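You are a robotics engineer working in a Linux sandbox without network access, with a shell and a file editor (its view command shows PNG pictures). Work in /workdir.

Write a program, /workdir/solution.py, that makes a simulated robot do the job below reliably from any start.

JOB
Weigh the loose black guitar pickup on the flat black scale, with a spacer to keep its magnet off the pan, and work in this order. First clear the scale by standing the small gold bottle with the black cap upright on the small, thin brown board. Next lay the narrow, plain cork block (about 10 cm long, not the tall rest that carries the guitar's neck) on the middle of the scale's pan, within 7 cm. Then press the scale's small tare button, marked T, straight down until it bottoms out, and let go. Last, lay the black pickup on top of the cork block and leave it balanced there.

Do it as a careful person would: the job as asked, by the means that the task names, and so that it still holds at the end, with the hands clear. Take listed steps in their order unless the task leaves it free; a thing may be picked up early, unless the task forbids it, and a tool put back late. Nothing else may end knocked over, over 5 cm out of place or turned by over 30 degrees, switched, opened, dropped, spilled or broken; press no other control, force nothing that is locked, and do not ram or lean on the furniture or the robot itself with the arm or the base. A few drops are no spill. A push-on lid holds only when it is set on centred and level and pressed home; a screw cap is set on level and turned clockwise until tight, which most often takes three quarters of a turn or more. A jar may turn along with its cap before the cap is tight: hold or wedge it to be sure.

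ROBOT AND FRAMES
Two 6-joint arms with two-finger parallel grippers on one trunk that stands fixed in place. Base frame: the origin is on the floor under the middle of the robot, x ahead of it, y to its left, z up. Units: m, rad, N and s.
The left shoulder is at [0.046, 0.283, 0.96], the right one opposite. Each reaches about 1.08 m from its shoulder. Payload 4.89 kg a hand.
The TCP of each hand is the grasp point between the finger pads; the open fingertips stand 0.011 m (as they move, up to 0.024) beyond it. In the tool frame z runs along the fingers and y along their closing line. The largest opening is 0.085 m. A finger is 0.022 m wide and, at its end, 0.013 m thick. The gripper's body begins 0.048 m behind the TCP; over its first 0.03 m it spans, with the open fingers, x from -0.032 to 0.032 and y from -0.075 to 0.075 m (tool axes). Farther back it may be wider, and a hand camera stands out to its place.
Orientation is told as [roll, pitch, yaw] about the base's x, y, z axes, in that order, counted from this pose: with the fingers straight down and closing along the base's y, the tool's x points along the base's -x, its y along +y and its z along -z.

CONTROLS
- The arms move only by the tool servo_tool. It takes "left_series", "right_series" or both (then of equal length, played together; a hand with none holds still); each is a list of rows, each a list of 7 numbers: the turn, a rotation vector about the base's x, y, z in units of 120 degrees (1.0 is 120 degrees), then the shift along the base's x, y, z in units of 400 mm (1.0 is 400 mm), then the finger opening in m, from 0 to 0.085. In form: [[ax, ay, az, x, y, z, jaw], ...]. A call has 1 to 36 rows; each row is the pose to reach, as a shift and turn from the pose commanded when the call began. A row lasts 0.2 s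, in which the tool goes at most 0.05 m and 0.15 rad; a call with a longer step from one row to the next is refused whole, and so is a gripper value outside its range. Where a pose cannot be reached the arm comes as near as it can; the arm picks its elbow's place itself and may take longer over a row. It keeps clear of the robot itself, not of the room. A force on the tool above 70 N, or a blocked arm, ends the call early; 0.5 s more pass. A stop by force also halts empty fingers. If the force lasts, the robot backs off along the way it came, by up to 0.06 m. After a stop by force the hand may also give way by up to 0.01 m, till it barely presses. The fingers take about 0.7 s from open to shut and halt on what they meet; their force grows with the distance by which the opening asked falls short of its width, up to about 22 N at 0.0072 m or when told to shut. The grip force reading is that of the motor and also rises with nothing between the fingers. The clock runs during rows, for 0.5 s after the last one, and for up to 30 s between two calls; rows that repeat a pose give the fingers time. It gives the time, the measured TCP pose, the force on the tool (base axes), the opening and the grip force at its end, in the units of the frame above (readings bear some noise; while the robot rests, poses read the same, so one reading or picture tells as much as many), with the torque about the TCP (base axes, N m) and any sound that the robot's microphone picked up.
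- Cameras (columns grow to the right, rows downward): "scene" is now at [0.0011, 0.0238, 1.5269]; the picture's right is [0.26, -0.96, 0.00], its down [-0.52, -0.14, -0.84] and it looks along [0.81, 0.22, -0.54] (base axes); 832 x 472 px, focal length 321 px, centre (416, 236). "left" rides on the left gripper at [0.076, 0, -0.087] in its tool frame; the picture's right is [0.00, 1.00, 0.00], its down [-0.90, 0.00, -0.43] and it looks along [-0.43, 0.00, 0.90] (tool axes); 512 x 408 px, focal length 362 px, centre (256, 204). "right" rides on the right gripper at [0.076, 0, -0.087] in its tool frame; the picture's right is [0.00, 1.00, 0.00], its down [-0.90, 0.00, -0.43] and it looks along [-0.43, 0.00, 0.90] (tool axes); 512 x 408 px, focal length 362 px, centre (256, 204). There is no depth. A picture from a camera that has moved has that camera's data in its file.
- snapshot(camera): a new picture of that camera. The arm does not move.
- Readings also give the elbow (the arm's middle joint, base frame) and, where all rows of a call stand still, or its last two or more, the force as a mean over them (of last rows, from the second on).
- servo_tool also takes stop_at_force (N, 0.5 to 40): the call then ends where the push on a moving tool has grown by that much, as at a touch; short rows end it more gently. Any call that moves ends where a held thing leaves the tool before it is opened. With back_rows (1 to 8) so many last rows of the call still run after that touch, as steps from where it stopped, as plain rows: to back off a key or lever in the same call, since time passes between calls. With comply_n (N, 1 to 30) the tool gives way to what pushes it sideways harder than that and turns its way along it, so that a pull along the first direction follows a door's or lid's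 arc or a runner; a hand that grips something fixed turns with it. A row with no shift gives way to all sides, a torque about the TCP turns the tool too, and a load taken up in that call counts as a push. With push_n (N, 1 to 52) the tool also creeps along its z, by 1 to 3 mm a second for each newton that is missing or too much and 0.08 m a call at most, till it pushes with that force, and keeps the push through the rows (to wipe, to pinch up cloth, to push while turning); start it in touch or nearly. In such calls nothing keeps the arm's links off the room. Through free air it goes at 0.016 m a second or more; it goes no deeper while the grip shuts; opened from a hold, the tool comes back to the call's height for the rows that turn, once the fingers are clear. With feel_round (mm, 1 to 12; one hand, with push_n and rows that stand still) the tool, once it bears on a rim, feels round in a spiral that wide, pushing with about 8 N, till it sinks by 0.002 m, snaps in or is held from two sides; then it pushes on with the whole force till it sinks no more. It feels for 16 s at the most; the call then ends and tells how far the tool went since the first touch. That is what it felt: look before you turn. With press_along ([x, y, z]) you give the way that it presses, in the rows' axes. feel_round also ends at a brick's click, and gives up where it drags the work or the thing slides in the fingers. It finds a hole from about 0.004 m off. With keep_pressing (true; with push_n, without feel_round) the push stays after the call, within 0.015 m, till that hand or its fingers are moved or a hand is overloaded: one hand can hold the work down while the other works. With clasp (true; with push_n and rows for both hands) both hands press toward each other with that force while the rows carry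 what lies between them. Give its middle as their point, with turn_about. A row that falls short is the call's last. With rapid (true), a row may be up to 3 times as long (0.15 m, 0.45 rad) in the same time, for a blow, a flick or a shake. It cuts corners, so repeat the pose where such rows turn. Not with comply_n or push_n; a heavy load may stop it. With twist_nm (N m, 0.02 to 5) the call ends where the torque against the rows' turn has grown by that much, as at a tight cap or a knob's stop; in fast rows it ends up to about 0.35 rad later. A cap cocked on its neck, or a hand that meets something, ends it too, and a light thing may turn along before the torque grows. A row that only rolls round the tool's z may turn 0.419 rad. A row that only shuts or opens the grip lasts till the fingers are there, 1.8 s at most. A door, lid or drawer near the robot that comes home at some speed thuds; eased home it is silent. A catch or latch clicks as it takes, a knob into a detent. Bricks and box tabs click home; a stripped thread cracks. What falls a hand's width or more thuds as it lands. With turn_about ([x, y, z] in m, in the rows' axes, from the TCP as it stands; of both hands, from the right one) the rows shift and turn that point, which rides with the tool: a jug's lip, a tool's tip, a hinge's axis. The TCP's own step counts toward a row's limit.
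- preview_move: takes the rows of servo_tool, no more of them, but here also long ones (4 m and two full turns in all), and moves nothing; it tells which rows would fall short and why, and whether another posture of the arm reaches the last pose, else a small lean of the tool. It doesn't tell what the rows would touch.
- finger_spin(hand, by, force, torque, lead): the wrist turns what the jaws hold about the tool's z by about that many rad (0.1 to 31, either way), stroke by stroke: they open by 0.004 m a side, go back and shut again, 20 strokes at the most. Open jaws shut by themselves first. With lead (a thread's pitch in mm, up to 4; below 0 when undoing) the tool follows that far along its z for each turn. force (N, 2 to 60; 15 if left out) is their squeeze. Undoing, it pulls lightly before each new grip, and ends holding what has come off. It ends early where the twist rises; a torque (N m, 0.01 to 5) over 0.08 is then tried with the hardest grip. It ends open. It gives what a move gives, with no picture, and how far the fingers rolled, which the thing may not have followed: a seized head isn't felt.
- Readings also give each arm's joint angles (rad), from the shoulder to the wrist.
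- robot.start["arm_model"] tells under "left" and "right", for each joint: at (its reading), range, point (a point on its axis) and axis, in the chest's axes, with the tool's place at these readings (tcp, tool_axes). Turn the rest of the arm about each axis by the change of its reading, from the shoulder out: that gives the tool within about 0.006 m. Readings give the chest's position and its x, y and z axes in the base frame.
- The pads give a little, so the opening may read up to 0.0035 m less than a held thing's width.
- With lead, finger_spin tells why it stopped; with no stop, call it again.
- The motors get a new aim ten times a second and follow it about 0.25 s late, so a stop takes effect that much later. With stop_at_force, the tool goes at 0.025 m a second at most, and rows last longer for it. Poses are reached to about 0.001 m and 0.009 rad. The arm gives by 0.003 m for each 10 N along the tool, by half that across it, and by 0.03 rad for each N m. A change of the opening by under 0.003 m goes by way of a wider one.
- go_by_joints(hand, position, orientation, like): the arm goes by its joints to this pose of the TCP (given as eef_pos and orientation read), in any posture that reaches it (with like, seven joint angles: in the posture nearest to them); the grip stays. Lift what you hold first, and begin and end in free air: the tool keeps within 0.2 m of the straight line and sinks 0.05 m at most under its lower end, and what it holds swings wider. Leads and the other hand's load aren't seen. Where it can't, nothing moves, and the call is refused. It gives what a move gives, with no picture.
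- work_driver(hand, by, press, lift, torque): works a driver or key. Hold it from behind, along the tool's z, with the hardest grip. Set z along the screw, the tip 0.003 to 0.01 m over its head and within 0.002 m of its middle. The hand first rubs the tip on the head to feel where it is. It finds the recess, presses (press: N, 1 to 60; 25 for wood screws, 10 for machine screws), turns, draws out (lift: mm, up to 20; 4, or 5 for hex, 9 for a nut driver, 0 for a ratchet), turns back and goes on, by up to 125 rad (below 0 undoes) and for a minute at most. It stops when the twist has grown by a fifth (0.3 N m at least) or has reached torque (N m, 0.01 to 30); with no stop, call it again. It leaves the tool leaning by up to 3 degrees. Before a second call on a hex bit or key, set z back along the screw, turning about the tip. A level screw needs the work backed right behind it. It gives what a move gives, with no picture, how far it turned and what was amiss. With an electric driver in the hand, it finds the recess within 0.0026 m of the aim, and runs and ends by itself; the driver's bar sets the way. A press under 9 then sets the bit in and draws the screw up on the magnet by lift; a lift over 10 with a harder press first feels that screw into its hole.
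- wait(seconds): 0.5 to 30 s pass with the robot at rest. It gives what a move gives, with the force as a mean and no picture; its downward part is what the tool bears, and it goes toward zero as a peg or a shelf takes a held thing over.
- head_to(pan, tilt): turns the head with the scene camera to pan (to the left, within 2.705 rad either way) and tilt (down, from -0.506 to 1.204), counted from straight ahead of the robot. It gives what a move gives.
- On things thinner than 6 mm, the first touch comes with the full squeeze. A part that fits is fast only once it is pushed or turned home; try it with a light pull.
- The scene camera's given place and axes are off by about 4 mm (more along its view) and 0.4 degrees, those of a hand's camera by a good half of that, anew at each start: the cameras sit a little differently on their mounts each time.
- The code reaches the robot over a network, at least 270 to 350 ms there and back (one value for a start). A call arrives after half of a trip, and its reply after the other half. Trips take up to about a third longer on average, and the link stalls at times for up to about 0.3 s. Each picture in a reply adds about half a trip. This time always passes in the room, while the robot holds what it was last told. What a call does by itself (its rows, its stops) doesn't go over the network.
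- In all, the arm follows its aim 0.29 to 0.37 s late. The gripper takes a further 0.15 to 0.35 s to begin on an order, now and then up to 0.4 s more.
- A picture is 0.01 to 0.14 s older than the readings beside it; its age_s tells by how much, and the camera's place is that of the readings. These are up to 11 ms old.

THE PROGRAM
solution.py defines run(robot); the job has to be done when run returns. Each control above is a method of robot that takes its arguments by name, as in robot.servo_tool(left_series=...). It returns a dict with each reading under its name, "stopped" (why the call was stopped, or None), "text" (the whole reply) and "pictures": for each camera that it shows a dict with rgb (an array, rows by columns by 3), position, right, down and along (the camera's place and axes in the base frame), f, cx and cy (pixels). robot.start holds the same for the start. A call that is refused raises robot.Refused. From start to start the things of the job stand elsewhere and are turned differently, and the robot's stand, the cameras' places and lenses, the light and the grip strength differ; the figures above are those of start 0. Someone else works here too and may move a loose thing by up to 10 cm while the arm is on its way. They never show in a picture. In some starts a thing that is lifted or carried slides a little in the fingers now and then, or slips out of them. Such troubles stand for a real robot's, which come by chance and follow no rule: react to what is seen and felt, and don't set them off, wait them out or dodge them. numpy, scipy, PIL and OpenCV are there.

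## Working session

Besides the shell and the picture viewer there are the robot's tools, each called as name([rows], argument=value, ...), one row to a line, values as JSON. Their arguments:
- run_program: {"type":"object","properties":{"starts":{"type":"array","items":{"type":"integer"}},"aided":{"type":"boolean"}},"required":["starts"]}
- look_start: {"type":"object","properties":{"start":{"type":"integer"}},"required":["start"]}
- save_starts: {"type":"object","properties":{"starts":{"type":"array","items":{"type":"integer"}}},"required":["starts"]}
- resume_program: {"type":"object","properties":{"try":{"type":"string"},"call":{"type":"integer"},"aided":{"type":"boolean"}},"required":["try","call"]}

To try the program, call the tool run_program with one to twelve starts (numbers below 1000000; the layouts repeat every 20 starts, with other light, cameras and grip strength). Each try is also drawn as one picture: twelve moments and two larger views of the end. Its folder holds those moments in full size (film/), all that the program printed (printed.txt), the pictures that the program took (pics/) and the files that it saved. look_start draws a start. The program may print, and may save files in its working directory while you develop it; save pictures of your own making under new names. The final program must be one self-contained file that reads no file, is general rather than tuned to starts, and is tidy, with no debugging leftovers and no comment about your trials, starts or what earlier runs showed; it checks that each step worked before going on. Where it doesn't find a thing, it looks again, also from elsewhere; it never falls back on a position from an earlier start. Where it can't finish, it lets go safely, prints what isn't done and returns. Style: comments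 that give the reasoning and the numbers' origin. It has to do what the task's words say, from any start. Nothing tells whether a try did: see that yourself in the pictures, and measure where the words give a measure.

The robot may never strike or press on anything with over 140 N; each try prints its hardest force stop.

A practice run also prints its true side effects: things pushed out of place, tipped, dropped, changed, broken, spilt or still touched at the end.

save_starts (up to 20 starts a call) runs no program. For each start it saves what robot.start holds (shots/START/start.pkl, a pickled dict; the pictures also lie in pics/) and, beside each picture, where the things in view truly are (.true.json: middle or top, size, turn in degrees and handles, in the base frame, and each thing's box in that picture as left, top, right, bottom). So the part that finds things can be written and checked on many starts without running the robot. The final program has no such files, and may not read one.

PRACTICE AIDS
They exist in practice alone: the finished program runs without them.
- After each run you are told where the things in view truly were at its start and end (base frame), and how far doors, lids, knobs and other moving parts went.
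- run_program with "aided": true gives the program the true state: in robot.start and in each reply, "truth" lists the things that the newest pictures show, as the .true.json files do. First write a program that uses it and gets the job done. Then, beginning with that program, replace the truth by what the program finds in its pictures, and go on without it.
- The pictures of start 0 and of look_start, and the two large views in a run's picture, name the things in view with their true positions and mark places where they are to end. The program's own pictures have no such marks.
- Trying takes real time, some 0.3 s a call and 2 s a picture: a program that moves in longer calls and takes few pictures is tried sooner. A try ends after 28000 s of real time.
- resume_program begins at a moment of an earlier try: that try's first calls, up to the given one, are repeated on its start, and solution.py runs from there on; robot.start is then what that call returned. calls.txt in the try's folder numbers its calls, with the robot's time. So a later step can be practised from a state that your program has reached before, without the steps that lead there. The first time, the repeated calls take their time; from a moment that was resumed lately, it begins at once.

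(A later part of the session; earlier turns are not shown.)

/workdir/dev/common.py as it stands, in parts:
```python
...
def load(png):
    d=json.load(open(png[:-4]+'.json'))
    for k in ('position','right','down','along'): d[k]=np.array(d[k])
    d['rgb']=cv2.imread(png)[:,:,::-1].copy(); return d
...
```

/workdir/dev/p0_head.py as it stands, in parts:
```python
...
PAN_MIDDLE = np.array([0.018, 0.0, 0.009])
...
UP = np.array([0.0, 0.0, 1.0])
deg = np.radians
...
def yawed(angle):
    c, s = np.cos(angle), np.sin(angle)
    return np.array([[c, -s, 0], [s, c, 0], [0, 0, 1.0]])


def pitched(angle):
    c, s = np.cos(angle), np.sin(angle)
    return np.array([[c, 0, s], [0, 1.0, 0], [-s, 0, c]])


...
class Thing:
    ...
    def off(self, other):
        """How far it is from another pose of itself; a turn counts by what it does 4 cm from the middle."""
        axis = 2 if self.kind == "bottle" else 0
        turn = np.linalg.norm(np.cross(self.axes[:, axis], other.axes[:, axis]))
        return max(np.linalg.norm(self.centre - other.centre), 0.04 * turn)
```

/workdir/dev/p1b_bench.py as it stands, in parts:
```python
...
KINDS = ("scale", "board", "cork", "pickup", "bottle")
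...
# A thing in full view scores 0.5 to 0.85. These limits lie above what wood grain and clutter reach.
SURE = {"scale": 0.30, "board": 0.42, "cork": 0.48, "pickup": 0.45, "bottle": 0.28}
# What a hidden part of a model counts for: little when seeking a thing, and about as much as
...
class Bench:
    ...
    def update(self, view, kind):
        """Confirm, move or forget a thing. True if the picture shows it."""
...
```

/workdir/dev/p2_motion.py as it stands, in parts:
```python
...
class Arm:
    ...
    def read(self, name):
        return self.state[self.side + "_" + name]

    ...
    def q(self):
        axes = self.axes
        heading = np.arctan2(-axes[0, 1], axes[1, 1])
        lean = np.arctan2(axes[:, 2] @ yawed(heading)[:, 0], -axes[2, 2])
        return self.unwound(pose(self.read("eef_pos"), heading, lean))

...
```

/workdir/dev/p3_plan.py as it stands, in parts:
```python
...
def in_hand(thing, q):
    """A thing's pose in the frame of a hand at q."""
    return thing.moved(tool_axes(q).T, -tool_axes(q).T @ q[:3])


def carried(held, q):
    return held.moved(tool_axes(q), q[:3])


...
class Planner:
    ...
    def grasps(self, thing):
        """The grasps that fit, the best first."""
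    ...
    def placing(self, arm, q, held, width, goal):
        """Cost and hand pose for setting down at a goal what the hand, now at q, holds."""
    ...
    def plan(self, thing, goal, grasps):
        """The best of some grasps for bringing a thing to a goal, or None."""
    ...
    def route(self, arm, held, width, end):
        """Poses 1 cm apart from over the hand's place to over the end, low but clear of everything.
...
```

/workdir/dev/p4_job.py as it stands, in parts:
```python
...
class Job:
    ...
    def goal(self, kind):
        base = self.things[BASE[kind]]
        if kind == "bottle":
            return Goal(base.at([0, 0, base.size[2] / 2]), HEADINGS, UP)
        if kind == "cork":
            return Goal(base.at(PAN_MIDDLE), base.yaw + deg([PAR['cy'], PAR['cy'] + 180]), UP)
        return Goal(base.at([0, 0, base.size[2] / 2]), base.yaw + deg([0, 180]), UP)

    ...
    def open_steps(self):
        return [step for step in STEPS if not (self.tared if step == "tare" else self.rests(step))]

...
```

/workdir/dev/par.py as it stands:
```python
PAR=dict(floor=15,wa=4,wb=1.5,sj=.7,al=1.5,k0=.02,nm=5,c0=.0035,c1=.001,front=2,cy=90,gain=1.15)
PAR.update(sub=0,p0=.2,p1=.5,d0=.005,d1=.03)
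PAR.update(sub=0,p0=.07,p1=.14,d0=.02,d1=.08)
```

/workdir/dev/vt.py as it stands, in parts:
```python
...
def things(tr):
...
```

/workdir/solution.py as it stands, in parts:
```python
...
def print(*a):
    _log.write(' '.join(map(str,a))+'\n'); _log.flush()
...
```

```bash
cd /workdir && sed -i 's/SURE = {"scale": 0.30, "board": 0.42, "cork": 0.48, "pickup": 0.45, "bottle": 0.28}/SURE = {"scale": 0.30, "board": 0.43, "cork": 0.45, "pickup": 0.45, "bottle": 0.28}/' dev/p1b_bench.py
cat > dev/spy.py <<'E'

# ---- dev wrapper
import json,zlib,sys as _sys,time as _time,traceback as _tb
_log=open('log.txt','w')
def _p(*a):
    _log.write(' '.join(map(str,a))+'\n'); _log.flush()
_NAMES={'gold touch-up bottle':'bottle','fibreboard offcut':'board','cork block':'cork','black spare pickup':'pickup','parts scale pan':'scale'}
def _stack():
    f=_sys._getframe(2); out=[]
    while f:
        if f.f_code.co_name not in('run','_run','<module>','servo','go','w') and 'solution' in f.f_code.co_filename+'solution' and type(f.f_locals.get('self')).__name__ in('Job','Arm'): out.append(f.f_code.co_name)
        f=f.f_back
    return '/'.join(out[::-1][-3:])
class Spy:
    def __init__(s,robot):
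        s.r=robot; s.start=robot.start; s.Refused=robot.Refused; s.T={}; s.raw={}; s.log=open('truth.jsonl','w'); s.note(robot.start); s.n=0; s.w={'left':.085,'right':.085}
        s.rng=np.random.default_rng(zlib.crc32(robot.start['pictures']['left']['rgb'].tobytes())); s.drops=dict(DROPS)
    def note(s,r):
        tr=r.get('truth') or []
        if isinstance(tr,dict): tr=tr['things']
        for t in tr:
            k=_NAMES.get(t['name'])
            if not k: continue
            c=np.array(t.get('centre',t.get('top'))); R=yawed(deg(t['yaw']))
            if k=='scale': R=yawed(deg(t['yaw']+90)); c=c-R@PAN_MIDDLE
            if k=='board': R=yawed(deg(t['yaw']+16))
            if k=='pickup': c=c+R@[0,0.005*np.cos(deg(t['tilt'])),0]
            if k=='bottle':
                a=yawed(deg(t['yaw']-90))[:,0] if t['tilt']>45 else UP
                R=yawed(np.arctan2(a[1],a[0]))@pitched(np.arccos(a[2])); c=c+.005*a
            o=s.T.get(k)
            if o is not None and (np.linalg.norm(o.centre-c)>.003): _p('      truth',k,np.round(c,3),t.get('yaw'),t.get('tilt'))
            s.T[k]=Thing(k,c,R); s.raw[k]=t
        return tr
    def servo_tool(s,**kw):
        key=[k for k in kw if k.endswith('_series')][0]; rows=kw[key]; h=key[:-7]; st=_stack(); held=s.job.held
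        if st.endswith('carry') and held and s.drops.get(held.kind,0)>0 and len(rows)>4 and s.rng.random()<len(rows)/DROP_ROWS:
            s.drops[held.kind]-=1; k=int(s.rng.integers(1,len(rows)-1)); w=min(.085,s.w[h]+.03)
            rows=[list(x) for x in rows[:k+3]]
            for x in rows[k:]: x[6]=w
            _p('FORCED DROP',held.kind,k); s.r.servo_tool(**{key:rows}); s.r.servo_tool(**{key:[[0,0,0,0,0,z,w] for z in (.08,.16)]})
            r=s.r.servo_tool(**{key:[[0]*7]}); r['stopped']='the held thing left the tool'; s.n+=3; s.w[h]=r[h+'_width']; return r
        r=s.r.servo_tool(**kw); s.n+=1; s.w[h]=r[h+'_width']
        heard=[l[:90] for l in r['text'].split('\n') if 'heard' in l or 'short' in l]
        _p('  #%d'%s.n,st,h[0],r['t'],len(rows),np.round(r[h+'_eef_pos'],3),np.round(np.degrees(r[h+'_orientation'])),'w',r[h+'_width'],'F%.0f'%np.linalg.norm(r[h+'_force']),(r['stopped'] or '')[:75],heard or '')
        if 'left the tool' in (r['stopped'] or ''): _p('NATURAL DROP',held and held.kind)
        return r
    def snapshot(s,camera):
        r=s.r.snapshot(camera=camera); s.n+=1; tr=s.note(r)
        s.log.write(json.dumps(dict(phase=_stack(),held=s.job.held and s.job.held.kind,width=s.w[camera],camera=camera,truth=tr))+'\n'); s.log.flush()
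        return r
def _fmt(t,spy):
    T=spy.T.get(t.kind); e=''
    if T is not None: e=' e%.0f'%(1000*t.off(T))+('!!' if t.off(T)>.009 else '')
    return '%s(%.3f %.3f %.3f y%.0f t%.0f s%.2f v%.1f%s)'%(t.kind,*t.centre,np.degrees(t.yaw),np.degrees(t.tilt),t.score,t.shown,e)
_run=run
def run(robot):
    spy=Spy(robot)
    def hook(cls,name,after,before=None):
        f=getattr(cls,name)
        def w(self,*a,**k):
            if before: before(self,*a)
            r=f(self,*a,**k); after(self,r,*a); return r
        setattr(cls,name,w)
    hook(Job,'__init__',lambda j,r,*a:setattr(spy,'job',j))
    hook(Bench,'update_all',lambda b,r,v:_p('    see #%d'%spy.n,' '.join(_fmt(t,spy) for t in b.things.values() if t.shown>.1),'MISSING',[k for k in KINDS if k not in b.things]))
    hook(Bench,'update',lambda b,r,v,k:_sys._getframe(2).f_code.co_name!='update_all' and _p('    see #%d'%spy.n,_fmt(b.things[k],spy) if k in b.things else k+' LOST'))
    hook(Job,'check_hold',lambda j,r,v:_p('    hold #%d'%spy.n,r,np.round(j.held.centre,3),_fmt(carried(j.held,j.arm.q),spy)))
    hook(Job,'grasp',lambda j,r,*a:_p('  grasped',r),lambda j,k,g,gr:_p('GRASP',k,gr.arm.side,np.round(gr.q[:3],3),np.round(np.degrees(gr.q[3:])),round(gr.opening,3),round(gr.cost,2),'to',np.round(g.point,3)))
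    hook(Job,'nudge',lambda *a:0,lambda j,t:_p('NUDGE',_fmt(t,spy)))
    hook(Job,'lay_aside',lambda j,r,*a:_p('ASIDE',r))
    hook(Job,'tare',lambda j,r:_p('TARE',j.tared))
    try: _run(spy)
    except Exception: _p(_tb.format_exc()); print('CRASH')
    _p('END',spy.job.open_steps(),'strip',spy.job.bench.front,spy.job.bench.back,'cpu %.0f'%_time.process_time())
E
cat > dev/build.py <<'E'
import sys
parts=['p0_head.py','p1_vision.py','p1b_bench.py','p2_motion.py','p3_plan.py','p4_job.py']
src=''.join(open('dev/'+f).read() for f in parts)
if 'PAR[' in src: src=open('dev/par.py').read()+src
if len(sys.argv)>1: src+='\nDROPS=%s\nDROP_ROWS=%s\n'%(sys.argv[1],sys.argv[2] if len(sys.argv)>2 else 25)+open('dev/spy.py').read()
open('solution.py','w').write(src); compile(src,'s','exec')
E
cat > dev/fake.py <<'E'
"""kinematic stand-in to catch crashes in the planner: no pictures, truth as perception"""
from vt import *
import traceback
for n in range(20):
    st=pickle.load(open('shots/%d/start.pkl'%n,'rb'))
    tr={}
    for f in glob.glob('shots/%d/pics/*.true.json'%n):
        d=json.load(open(f)); d=d['things'] if isinstance(d,dict) else d
        tr.update({t['name']:t for t in d})
    T=things(tr)
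    class R: start=st
    arms=[Arm(R,'left'),Arm(R,'right')]; j=Job(R); b=j.bench; x=T['scale'].centre[0]; b.front,b.back=x-.132,x+.126
    for t in T.values(): b.note(t)
    out=[]
    for k in ('bottle','cork','pickup'):
        t0=time.time(); t=b.things[k]; g=j.goal(k); gs=j.planner.grasps(t); gr=j.planner.plan(t,g,gs)
        if not gr: out.append(k+' NO PLAN %d'%len(gs)); continue
        held=in_hand(t,gr.q); c,e=j.planner.placing(gr.arm,gr.q,held,gr.width,g)
        gr.arm.state=dict(st); gr.arm.state[gr.arm.side+'_eef_pos']=gr.q[:3]; gr.arm.state[gr.arm.side+'_orientation']=[0,-gr.q[4],gr.q[3]]
        r=np.array(j.planner.route(gr.arm,held,gr.width,e)); b.note(carried(held,e))
        out.append('%s %s h%.0f>%.0f l%.0f c%.1f+%.1f z%.0f %.1fs'%(k[0],gr.arm.side[0],np.degrees(gr.q[3]),np.degrees(e[3]),np.degrees(gr.q[4]),gr.cost,c,1000*(r[:,2].max()-gr.q[2]),time.time()-t0))
    print(n,' | '.join(out),j.open_steps())
E
python3 dev/fake.py
```

```text
0 b l h-15>-15 l0 c0.0+0.0 z20 0.8s | c l h-95>-90 l0 c0.4+0.2 z38 0.6s | p r h-38>-90 l0 c0.2+0.5 z76 0.4s ['tare']
1 b l h15>15 l0 c0.1+0.0 z20 0.9s | c l h-96>-90 l0 c0.4+0.2 z38 0.5s | p r h31>90 l0 c0.2+0.4 z76 0.3s ['tare']
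2 b l h-15>-15 l10 c0.1+0.2 z20 1.4s | c r h94>90 l10 c0.4+0.3 z38 0.7s | p r h29>90 l0 c0.2+0.4 z76 0.4s ['tare']
3 b l h-15>-15 l0 c0.1+0.1 z20 1.0s | c r h12>90 l0 c0.2+0.5 z38 0.8s | p r h84>90 l0 c0.3+0.2 z76 0.4s ['tare']
4 b l h-15>-15 l0 c0.1+0.1 z40 1.2s | c l h60>90 l0 c0.3+0.5 z38 0.5s | p r h24>90 l0 c0.2+0.4 z76 0.4s ['tare']
5 b l h-15>-15 l0 c0.0+0.1 z20 0.9s | c l h-19>-90 l0 c0.9+0.4 z38 0.6s | p r h-28>-90 l0 c0.2+0.5 z76 0.4s ['tare']
6 b l h-15>-15 l10 c0.1+0.2 z20 1.3s | c r h62>90 l10 c0.9+0.4 z38 0.6s | p r h-37>-90 l0 c0.2+0.5 z76 0.4s ['tare']
7 b l h-15>-15 l0 c0.1+0.0 z20 0.9s | c l h-59>-90 l0 c0.2+0.3 z38 0.8s | p r h3>90 l0 c0.2+0.5 z76 0.4s ['tare']
8 b l h-15>-15 l0 c0.0+0.0 z40 0.8s | c l h-1>-90 l0 c0.1+0.5 z38 0.4s | p r h57>90 l0 c0.3+0.3 z76 0.4s ['tare']
9 b l h-15>-15 l10 c0.1+0.1 z20 1.1s | c r h-37>-90 l0 c0.3+0.5 z38 0.8s | p r h-80>-90 l0 c0.3+0.3 z76 0.4s ['tare']
10 b l h-15>-15 l10 c0.2+0.2 z20 1.4s | c r h-1>90 l10 c0.3+0.6 z38 0.5s | p r h-11>90 l0 c0.1+0.6 z76 0.3s ['tare']
11 b l h-15>-15 l0 c0.0+0.1 z20 1.0s | c l h-57>-90 l0 c0.2+0.3 z38 0.6s | p r h-57>-90 l0 c0.2+0.4 z76 0.4s ['tare']
12 b l h-15>-15 l0 c0.0+0.1 z20 0.9s | c l h-97>-90 l0 c0.7+0.2 z38 0.5s | p r h6>90 l0 c0.6+0.5 z76 0.3s ['tare']
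13 b l h-15>-15 l0 c0.0+0.1 z20 0.8s | c l h-82>-90 l0 c1.1+0.2 z61 0.4s | p r h19>90 l0 c0.2+0.4 z76 0.4s ['tare']
14 b l h-15>-15 l10 c0.2+0.1 z20 1.2s | c l h-13>-90 l20 c0.3+0.7 z38 0.3s | p r h-0>90 l0 c0.2+0.6 z76 0.3s ['tare']
15 b l h-15>-15 l0 c0.0+0.0 z20 0.9s | c r h92>90 l0 c0.3+0.2 z38 0.8s | p r h45>90 l0 c0.3+0.3 z76 0.4s ['tare']
16 b l h-15>-15 l0 c0.0+0.0 z20 0.9s | c l h-68>-90 l0 c0.3+0.2 z38 0.8s | p r h85>90 l0 c0.4+0.2 z76 0.4s ['tare']
17 b l h-15>-15 l0 c0.0+0.1 z20 1.3s | c l h-39>-90 l0 c0.2+0.4 z38 0.5s | p r h68>90 l0 c0.3+0.3 z76 0.4s ['tare']
18 b l h-15>-15 l0 c0.0+0.0 z20 0.9s | c l h25>90 l0 c0.2+0.5 z38 0.5s | p r h73>90 l0 c0.4+0.2 z76 0.4s ['tare']
19 b l h0>0 l0 c0.1+0.0 z20 1.2s | c l h-44>-90 l0 c0.2+0.4 z38 0.5s | p r h7>90 l0 c0.2+0.5 z76 0.4s ['tare']
```

```bash
cd /workdir; wc -l dev/*.py; cat dev/build.py dev/par.py dev/p0_head.py dev/p1_vision.py
```

```text
  176 dev/aided_job.py
    6 dev/build.py
   23 dev/common.py
   22 dev/fake.py
   13 dev/mont.py
  139 dev/p0_head.py
  246 dev/p1_vision.py
  118 dev/p1b_bench.py
  146 dev/p2_motion.py
  175 dev/p3_plan.py
  299 dev/p4_job.py
    3 dev/par.py
   20 dev/show.py
   75 dev/spy.py
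    8 dev/t1.py
   14 dev/t2.py
   26 dev/t3.py
   48 dev/t4.py
   13 dev/t5.py
   18 dev/t6.py
   13 dev/t7.py
   24 dev/t8.py
   19 dev/t9.py
   42 dev/vt.py
 1686 total
import sys
parts=['p0_head.py','p1_vision.py','p1b_bench.py','p2_motion.py','p3_plan.py','p4_job.py']
src=''.join(open('dev/'+f).read() for f in parts)
if 'PAR[' in src: src=open('dev/par.py').read()+src
if len(sys.argv)>1: src+='\nDROPS=%s\nDROP_ROWS=%s\n'%(sys.argv[1],sys.argv[2] if len(sys.argv)>2 else 25)+open('dev/spy.py').read()
open('solution.py','w').write(src); compile(src,'s','exec')
PAR=dict(floor=15,wa=4,wb=1.5,sj=.7,al=1.5,k0=.02,nm=5,c0=.0035,c1=.001,front=2,cy=90,gain=1.15)
PAR.update(sub=0,p0=.2,p1=.5,d0=.005,d1=.03)
PAR.update(sub=0,p0=.07,p1=.14,d0=.02,d1=.08)
"""Weigh a guitar pickup on a cork spacer.

The job: stand the gold bottle on the board, lay the cork on the scale's pan,
press the tare button, and lay the pickup on the cork.

The hand cameras find each thing by matching a model of its edges and colours.
One loop then does the first step that does not hold yet and looks again, so a
thing that was moved or has slipped is simply found and fetched once more.
Lengths are in m, angles in rad and forces in N, all in the base frame.
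"""
import copy
import functools
import itertools
from dataclasses import dataclass, replace

import cv2
import numpy as np
from scipy.spatial import ConvexHull
from scipy.spatial.transform import Rotation

# Measured dimensions. A thing's frame sits in the middle of its box, with x along it
# (the scale: away from its display) and z up (the bottle: toward its cap).
BENCH = 0.860
SIZE = {"scale": (0.220, 0.170, 0.018), "board": (0.080, 0.050, 0.006), "cork": (0.090, 0.036, 0.038),
        "pickup": (0.115, 0.040, 0.020), "bottle": (0.032, 0.032, 0.072)}
PAN_MIDDLE = np.array([0.018, 0.0, 0.009])
DISPLAY = np.array([-0.086, 0.0, 0.009])
BUTTON = np.array([-0.086, -0.055, 0.012])  # middle of its top; it is 16 mm wide and sinks by 2 mm

UP = np.array([0.0, 0.0, 1.0])
deg = np.radians


class GiveUp(Exception):
    """The job cannot be carried on."""


# ------------------------------------------------------------------ geometry

def wrap(angle, period=2 * np.pi):
    return (angle + period / 2) % period - period / 2


def yawed(angle):
    c, s = np.cos(angle), np.sin(angle)
    return np.array([[c, -s, 0], [s, c, 0], [0, 0, 1.0]])


def pitched(angle):
    c, s = np.cos(angle), np.sin(angle)
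    return np.array([[c, 0, s], [0, 1.0, 0], [-s, 0, c]])


def apart(a, b):
    """Distance between two places as seen from above."""
    return np.hypot(a[0] - b[0], a[1] - b[1])


def grid(*ticks):
    return np.stack(np.meshgrid(*ticks, indexing="ij"), axis=-1)


def box_points(low, high, spacing=0.015):
    """Points that cover the surface of a box."""
    points = grid(*(np.linspace(a, b, int(np.ceil((b - a) / spacing)) + 1) for a, b in zip(low, high))).reshape(-1, 3)
    return points[(np.isclose(points, low) | np.isclose(points, high)).any(axis=1)]


@dataclass
class Column:
    """An obstacle: a rectangle on the bench, filled up to a height."""
    middle: np.ndarray
    yaw: float
    half: np.ndarray
    top: float

    def local(self, points):
        return (points[..., :2] - self.middle) @ yawed(self.yaw)[:2, :2]

    def gap(self, points):
        """Sideways distance of points from the rectangle, below 0 inside it."""
        beyond = np.abs(self.local(points)) - self.half
        return np.linalg.norm(np.maximum(beyond, 0), axis=-1) + np.minimum(beyond.max(axis=-1), 0)


@dataclass
class Thing:
    kind: str
    centre: np.ndarray
    axes: np.ndarray
    score: float = 0.0  # how well it matched a picture, 0 to 1
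    shown: float = 0.0  # the share of its edges that this picture showed

    @property
    def size(self):
        return np.array(SIZE[self.kind])

    @property
    def tilt(self):
        return np.arccos(np.clip(self.axes[2, 2], -1, 1))

    @property
    def fallen(self):
        """Whether it lies on its side."""
        return self.tilt > deg(60)

    @property
    def yaw(self):
        """Heading of its long side (a fallen bottle: toward the cap)."""
        axis = self.axes[:, 2 if self.kind == "bottle" and self.fallen else 0]
        return np.arctan2(axis[1], axis[0])

    @property
    def top(self):
        return self.centre[2] + np.abs(self.axes[2]) @ self.size / 2

    @property
    def foot(self):
        return 2 * self.centre[2] - self.top

    @property
    def column(self):
        half = np.abs(yawed(-self.yaw) @ self.axes) @ self.size / 2
        return Column(self.centre[:2], self.yaw, half[:2], self.top)

    def at(self, local):
        return self.centre + np.asarray(local) @ self.axes.T

    def surface(self):
        return self.at(box_points(-self.size / 2, self.size / 2))

    def moved(self, turn, shift):
        return replace(self, centre=turn @ self.centre + shift, axes=turn @ self.axes)

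    def off(self, other):
        """How far it is from another pose of itself; a turn counts by what it does 4 cm from the middle."""
        axis = 2 if self.kind == "bottle" else 0
        turn = np.linalg.norm(np.cross(self.axes[:, axis], other.axes[:, axis]))
        return max(np.linalg.norm(self.centre - other.centre), 0.04 * turn)


# ---------------------------------------------------------------- seeing

BINS = 12
COLOURS = ("dark", "display", "gold", "label", "plain", "shade", "board", "not board", "dot")


class Model:
    def __init__(self, edges, patches, spacing):
        samples = []
        for group, start, end, one, other, crease in edges:
            count = max(1, round(np.linalg.norm(end - start) / spacing))
            stride = (end - start) / count
            samples += [(start + stride * (0.1 * count + 0.8 * (k + 0.5)), stride, one, other, crease, group)
                        for k in range(count)]
        self.edge_points, self.edge_strides, self.one_face, self.other_face, self.crease, groups = (
            np.array(column, np.float32) for column in zip(*samples))
        self.edge_groups = (groups[:, None] == np.unique(groups)).astype(np.float32)
        self.patch_points, self.patch_normals = (np.array([p[k] for p in patches], np.float32) for k in (1, 2))
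        self.colour = np.array([COLOURS.index(p[0]) for p in patches])
        self.patch_groups = (self.colour[:, None] == np.unique(self.colour)).astype(np.float32)


def block_edges(levels, shortest):
    hull = ConvexHull([p for x, y, z in levels for p in itertools.product((-x, x), (-y, y), (z,))])
    for group, (i, j) in enumerate(itertools.combinations(range(len(hull.simplices)), 2)):
        ends = hull.points[np.intersect1d(hull.simplices[i], hull.simplices[j])]
        one, other = hull.equations[[i, j], :3]
        if len(ends) == 2 and one @ other < 0.99 and np.linalg.norm(ends[1] - ends[0]) > shortest:
            yield group, *ends, one, other, one @ other < 0.5


SPOKES = [yawed(a)[:, 0] for a in deg(np.arange(0, 390, 30))]


def round_edges(walls, rings):
    for a, b in zip(SPOKES, SPOKES[1:]):
        for group, (radius, low, high) in enumerate(walls):
            yield group, radius * a + low * UP, radius * a + high * UP, yawed(deg(-15)) @ a, yawed(deg(15)) @ a, False
        for group, (radius, z, end) in enumerate(rings, len(walls)):
            out = yawed(deg(15)) @ a
            yield group, radius * a + z * UP, radius * b + z * UP, out, end * UP if end else out, True


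def flat(colour, xs, ys, zs, normal=UP):
    return [(colour, point, normal) for point in itertools.product(xs, ys, zs)]


def band(colour, radius, z, slope=0.0):
    return [(colour, radius * a + z * UP, a * np.cos(slope) + UP * np.sin(slope)) for a in SPOKES[1:]]


MODELS = {
    "scale": Model(block_edges([(0.109, 0.084, 0.009), (0.110, 0.085, -0.006)], 0.03),
                   flat("dark", (-0.095, -0.03, 0.03, 0.095), (-0.072, 0.072), (0.009,))
                   + flat("display", (-0.095, -0.077), (-0.027, 0.027), (0.009,))
                   + flat("dark", (-0.086,), (-0.038, 0.038), (0.009,)), 0.025),
    "board": Model(block_edges([(0.040, 0.025, 0.003), (0.040, 0.025, -0.003)], 0.03),
                   flat("board", (-0.033, 0, 0.033), (-0.018, 0, 0.018), (0.003,))
                   + flat("not board", (-0.049, 0.049), (-0.016, 0, 0.016), (-0.003,))
                   + flat("not board", (-0.028, 0, 0.028), (-0.034, 0.034), (-0.003,)), 0.014),
    "cork": Model(block_edges([(0.0445, 0.0178, 0.0185), (0.0445, 0.0178, -0.0185)], 0.03),
                  flat("plain", (-0.034, -0.012, 0.012, 0.034), (-0.008, 0.008), (0.019,))
                  + [p for s in (-1, 1) for p in flat("shade", (0.045 * s,), (-0.009, 0.009), (0,), (s, 0, 0))
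                     + flat("shade", (-0.03, 0, 0.03), (0.018 * s,), (0,), (0, s, 0))], 0.014),
    "pickup": Model(block_edges([(0.0395, 0.0185, 0.009), (0.042, 0.020, -0.009), (0.0565, 0.005, -0.009)], 0.015),
                    flat("dark", (-0.033, -0.011, 0.011, 0.033), (-0.013, 0.013), (0.009,))
                    + flat("dark", (-0.049, 0.049), (0,), (-0.005,))
                    + flat("dot", np.linspace(-0.026, 0.026, 6), (0,), (0.010,)), 0.014),
    "bottle": Model(round_edges([(0.016, -0.034, 0.005), (0.0095, 0.022, 0.035)],
                                [(0.015, -0.036, -1), (0.016, 0.003, 0), (0.0095, 0.017, 0), (0.009, 0.036, 1)]),
                    band("gold", 0.0152, 0.008, 0.4) + band("gold", 0.0125, 0.013, 0.8) + band("label", 0.016, -0.001)
                    + band("label", 0.016, -0.024) + band("dark", 0.0095, 0.028)
                    + flat("dark", (-0.004, 0.004), (-0.004, 0.004), (0.036,)), 0.018),
}


def blurred(image, sigma):
    return cv2.GaussianBlur(image, (0, 0), sigma)


def ramp(value, low, high):
    return np.clip((value - low) / (high - low), 0, 1)


def tones(rgb, floor):
    red, green, blue = cv2.split(np.log(rgb + floor))
    return (red + green + blue) / 3, red - green, green - blue


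def edge_maps(rgb):
    slopes = [(cv2.Sobel(c, -1, 1, 0) * w / 8, cv2.Sobel(c, -1, 0, 1) * w / 8) for c, w in zip(tones(rgb, PAR['floor']), (1, PAR['wa'], PAR['wb']))]
    xx, xy, yy = (blurred(sum(s[i] * s[j] for s in slopes), PAR['sj']) for i, j in ((0, 0), (0, 1), (1, 1)))
    turns = np.arange(BINS, dtype=np.float32) * np.pi / BINS
    along = np.sqrt(np.abs([xx * c * c + 2 * xy * c * s + yy * s * s for c, s in zip(np.cos(turns), np.sin(turns))]))
    strength = np.maximum(np.roll(along, BINS // 2, axis=0) - PAR['al'] * along, 0)
    strength = np.maximum(strength - PAR['sub'], 0)
    return strength / (PAR['k0'] + cv2.dilate(strength.max(axis=0), np.ones((PAR['nm'], PAR['nm'])))), along.min(axis=0)


def colour_maps(rgb, edges, corners, per_metre):
    light, red, yellow = tones(rgb, 6)
    wood = (red > 0.2) & (yellow > 0.2) & (light > 3.6)
    light, red, yellow = (c - (np.median(c[wood]) if wood.mean() > 0.1 else usual)
                          for c, usual in ((light, 4.76), (red, 0.37), (yellow, 0.44)))
    woody = ramp(red, -0.2, -0.12) * ramp(yellow, -0.25, -0.15)
    bare = woody * ramp(yellow, 0.35, 0.2)
    sums = [blurred(cv2.resize(c, (64, 51), interpolation=cv2.INTER_AREA), 0.06 * per_metre * 64 / red.shape[1])
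            for c in (bare * red, bare)]
    board = bare * ramp(cv2.resize(sums[0] / (sums[1] + 1e-3), red.shape[::-1]) - red, 0.0, 0.04)
    grey = ramp(red, -0.08, -0.16) * ramp(yellow, -0.1, -0.22)
    grain = np.hypot(blurred(edges[0] - edges[6], 3), blurred(edges[3] - edges[9], 3))
    maps = {"dark": grey * (1 - 0.3 * ramp(light, -0.3, 0.1)),
            "display": grey * ramp(light, -0.5, -0.1),
            "gold": ramp(yellow, 0.15, 0.4),
            "label": ramp(red, 0.0, -0.06) * ramp(yellow, 0.15, 0.0) * ramp(light, -1.5, -0.9),
            "plain": bare * (1 - 0.8 * ramp(grain, PAR['p0'], PAR['p1'])), "dot": ramp(cv2.dilate(corners, np.ones((3, 3))), PAR['d0'], PAR['d1']), "shade": woody * ramp(light, 0.0, -0.3), "board": board, "not board": 1 - board}
    return np.array([maps[name] for name in COLOURS], np.float32), bare


def agreement(evidence, weight, seen, unseen, groups):
    """Geometric mean over groups of samples, so that one good edge cannot make up for a missing one."""
    total = weight @ groups
    means = ((evidence * seen + unseen * (1 - seen)) * weight) @ groups / (total + 1e-9)
    total = np.sqrt(total)
    return np.exp((total * np.log(means + 0.05)).sum(axis=1) / (total.sum(axis=1) + 1e-9)) - 0.05


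class View:
    def __init__(self, picture):
        self.position = np.array(picture["position"])
        self.axes = np.column_stack([picture[k] for k in ("right", "down", "along")])
        distance = (self.position[2] - BENCH - 0.04) / max(0.5, -self.axes[2, 2])
        zoom = min(1.0, distance / picture["f"] / 0.0006)
        rgb = cv2.resize(np.asarray(picture["rgb"], np.float32), None, fx=zoom, fy=zoom, interpolation=cv2.INTER_AREA)
        self.f, self.middle = picture["f"] * zoom, np.array([picture["cx"], picture["cy"]]) * zoom - 0.5
        self.grey = rgb.mean(axis=2)
        self.free = np.zeros_like(self.grey)
        self.free[3:-3, 3:-3] = 1
        edges, corners = edge_maps(blurred(rgb, 0.7))
        colours, self.wood = colour_maps(blurred(rgb, 1.0), edges, corners, self.f / distance)
        self.levels = []
        for slack in (PAR['c0'], PAR['c1']):
            radius = slack * self.f / distance
            disc = cv2.getStructuringElement(cv2.MORPH_ELLIPSE, (2 * round(radius) + 1,) * 2)
            self.levels.append([np.array([blurred(cv2.dilate(m, disc), 0.3 + radius / 2) for m in edges]),
                                np.array([blurred(m, 0.3 + radius / 2) for m in colours])])

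    def pixels(self, points):
        local = (np.asarray(points) - self.position) @ self.axes
        return self.middle + self.f * local[..., :2] / np.maximum(local[..., 2:], 0.01)

    def shows(self, points):
        pixels = self.pixels(points)
        return ((pixels > 0) & (pixels < self.free.shape[::-1])).all(axis=-1)

    def sample(self, image, points):
        return cv2.remap(image, self.pixels(points).astype(np.float32), None, cv2.INTER_LINEAR)

    def without(self, bodies, margin=2):
        """This view with whatever lies behind some convex bodies counted as unseen."""
        view = copy.copy(self)
        view.free = self.free.copy()
        for points in bodies:
            outline = cv2.convexHull(np.round(self.pixels(points)).astype(np.int32))
            cv2.fillConvexPoly(view.free, outline, 0)
            cv2.polylines(view.free, [outline], True, 0, 2 * margin + 1)
        return view

    def match(self, kind, centres, axes, fine, unseen):
        """Score many poses of a thing; also gives the share of its edges that is in view."""
        model, free, (edges, colours) = MODELS[kind], self.free, self.levels[fine]
        turn = (self.axes.T @ axes).astype(np.float32)
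        shift = ((centres - self.position) @ self.axes).astype(np.float32).T[..., None]
        distance = np.linalg.norm(shift, axis=0)

        def turned(vectors):
            return np.moveaxis(turn @ vectors.T, -2, 0)

        def placed(points):
            x, y, z = place = turned(points) + shift
            scale = np.float32(self.f) / np.maximum(z, 0.01)
            column = np.clip(x * scale + np.float32(self.middle[0] + 0.5), 0, free.shape[1] - 1).astype(np.int32)
            row = np.clip(y * scale + np.float32(self.middle[1] + 0.5), 0, free.shape[0] - 1).astype(np.int32)
            return place, row * free.shape[1] + column

        def facing(normals, place):
            x, y, z = turned(normals)
            return (x * place[0] + y * place[1] + z * place[2]) / -distance

        place, pixel = placed(model.edge_points)
        dx, dy, dz = turned(model.edge_strides)
        right, down = dx - place[0] * dz / place[2], dy - place[1] * dz / place[2]
        direction = (np.arctan2(down, right) * (BINS / np.pi) + (BINS + 0.5)).astype(np.int32) % BINS
        # An edge shows as an outline, where just one of its faces is turned to the camera,
        # or as a crease, which fades as a face gets too slanted to part it from the outline.
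        one, other = facing(model.one_face, place), facing(model.other_face, place)
        weight = np.hypot(right, down) * ((one * other < 0) + model.crease * ramp(np.minimum(one, other), 0.05, 0.35))
        seen = free.take(pixel)
        shape = agreement(edges.take(direction * free.size + pixel), weight, seen, unseen, model.edge_groups)
        shown = (weight * seen).sum(axis=1) / (weight.sum(axis=1) + 1e-9)

        place, pixel = placed(model.patch_points)
        weight = ramp(facing(model.patch_normals, place), 0.1, 0.4)
        evidence = colours.take(model.colour * free.size + pixel)
        return shape * agreement(evidence, weight, free.take(pixel), unseen, model.patch_groups), shown

    def refine(self, thing, moves, unseen):
        """Climb to the best match near a pose. Each move is a shift and a turn (six numbers)."""
        steps = np.array(list(itertools.product((0, -1, 1), repeat=len(moves)))) @ moves
        for size, fine in ((0.0025, False), (0.0015, True), (0.0006, True)):
            turns = Rotation.from_rotvec(steps[:, 3:] * size / (thing.size.max() / 2)).as_matrix()
            for _ in range(4):
                centres, axes = thing.centre + size * steps[:, :3], turns @ thing.axes
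                scores, shown = self.match(thing.kind, centres, axes, fine, unseen)
                best = scores.argmax()
                thing = Thing(thing.kind, centres[best], axes[best], scores[best], shown[best])
                if best == 0:
                    break
        return thing

    def search(self, kind, batches, moves, unseen):
        """The best matches among batches of poses (centres, axes): the six best distinct ones, refined."""
        guesses, kept = [], []
        for centres, axes in batches:
            scores, _ = self.match(kind, centres, axes, False, unseen)
            axes = np.broadcast_to(axes, (len(centres), 3, 3))
            guesses += [Thing(kind, centres[i], axes[i], scores[i]) for i in np.argsort(-scores)[:5]]
        for guess in sorted(guesses, key=lambda g: -g.score):
            if len(kept) < 6 and all(guess.off(other) > 0.01 for other in kept):
                kept.append(guess)
        return [self.refine(guess, moves, unseen) for guess in kept]

    def reads_zero(self, scale):
        """Whether the display shows "0 g"; None if it cannot be read."""
        strip = scale.at(DISPLAY + grid(np.arange(-20, 21), np.arange(-40, 41), [0])[:, :, 0] / 1000)
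        patch = self.sample(self.grey, strip)  # 1 mm a pixel
        # The lit window is 26 x 62 mm; it is sought within the error of the scale's pose.
        window = cv2.copyMakeBorder(np.ones((25, 61), np.float32), 2, 2, 2, 2, cv2.BORDER_CONSTANT)
        _, fit, _, (left, top) = cv2.minMaxLoc(cv2.matchTemplate(patch, window, cv2.TM_CCOEFF_NORMED))
        inside = patch[top + 5:top + 24, left + 5:left + 60]
        inked = np.flatnonzero((inside < 0.7 * np.percentile(inside, 80)).sum(axis=0) >= 2)
        if fit < 0.6 or not len(inked) or not self.sample(self.free, strip).all():
            return None
        return bool(np.ptp(inked) < 36)  # "0 g" is 30 mm wide, two digits make it 43 mm
```

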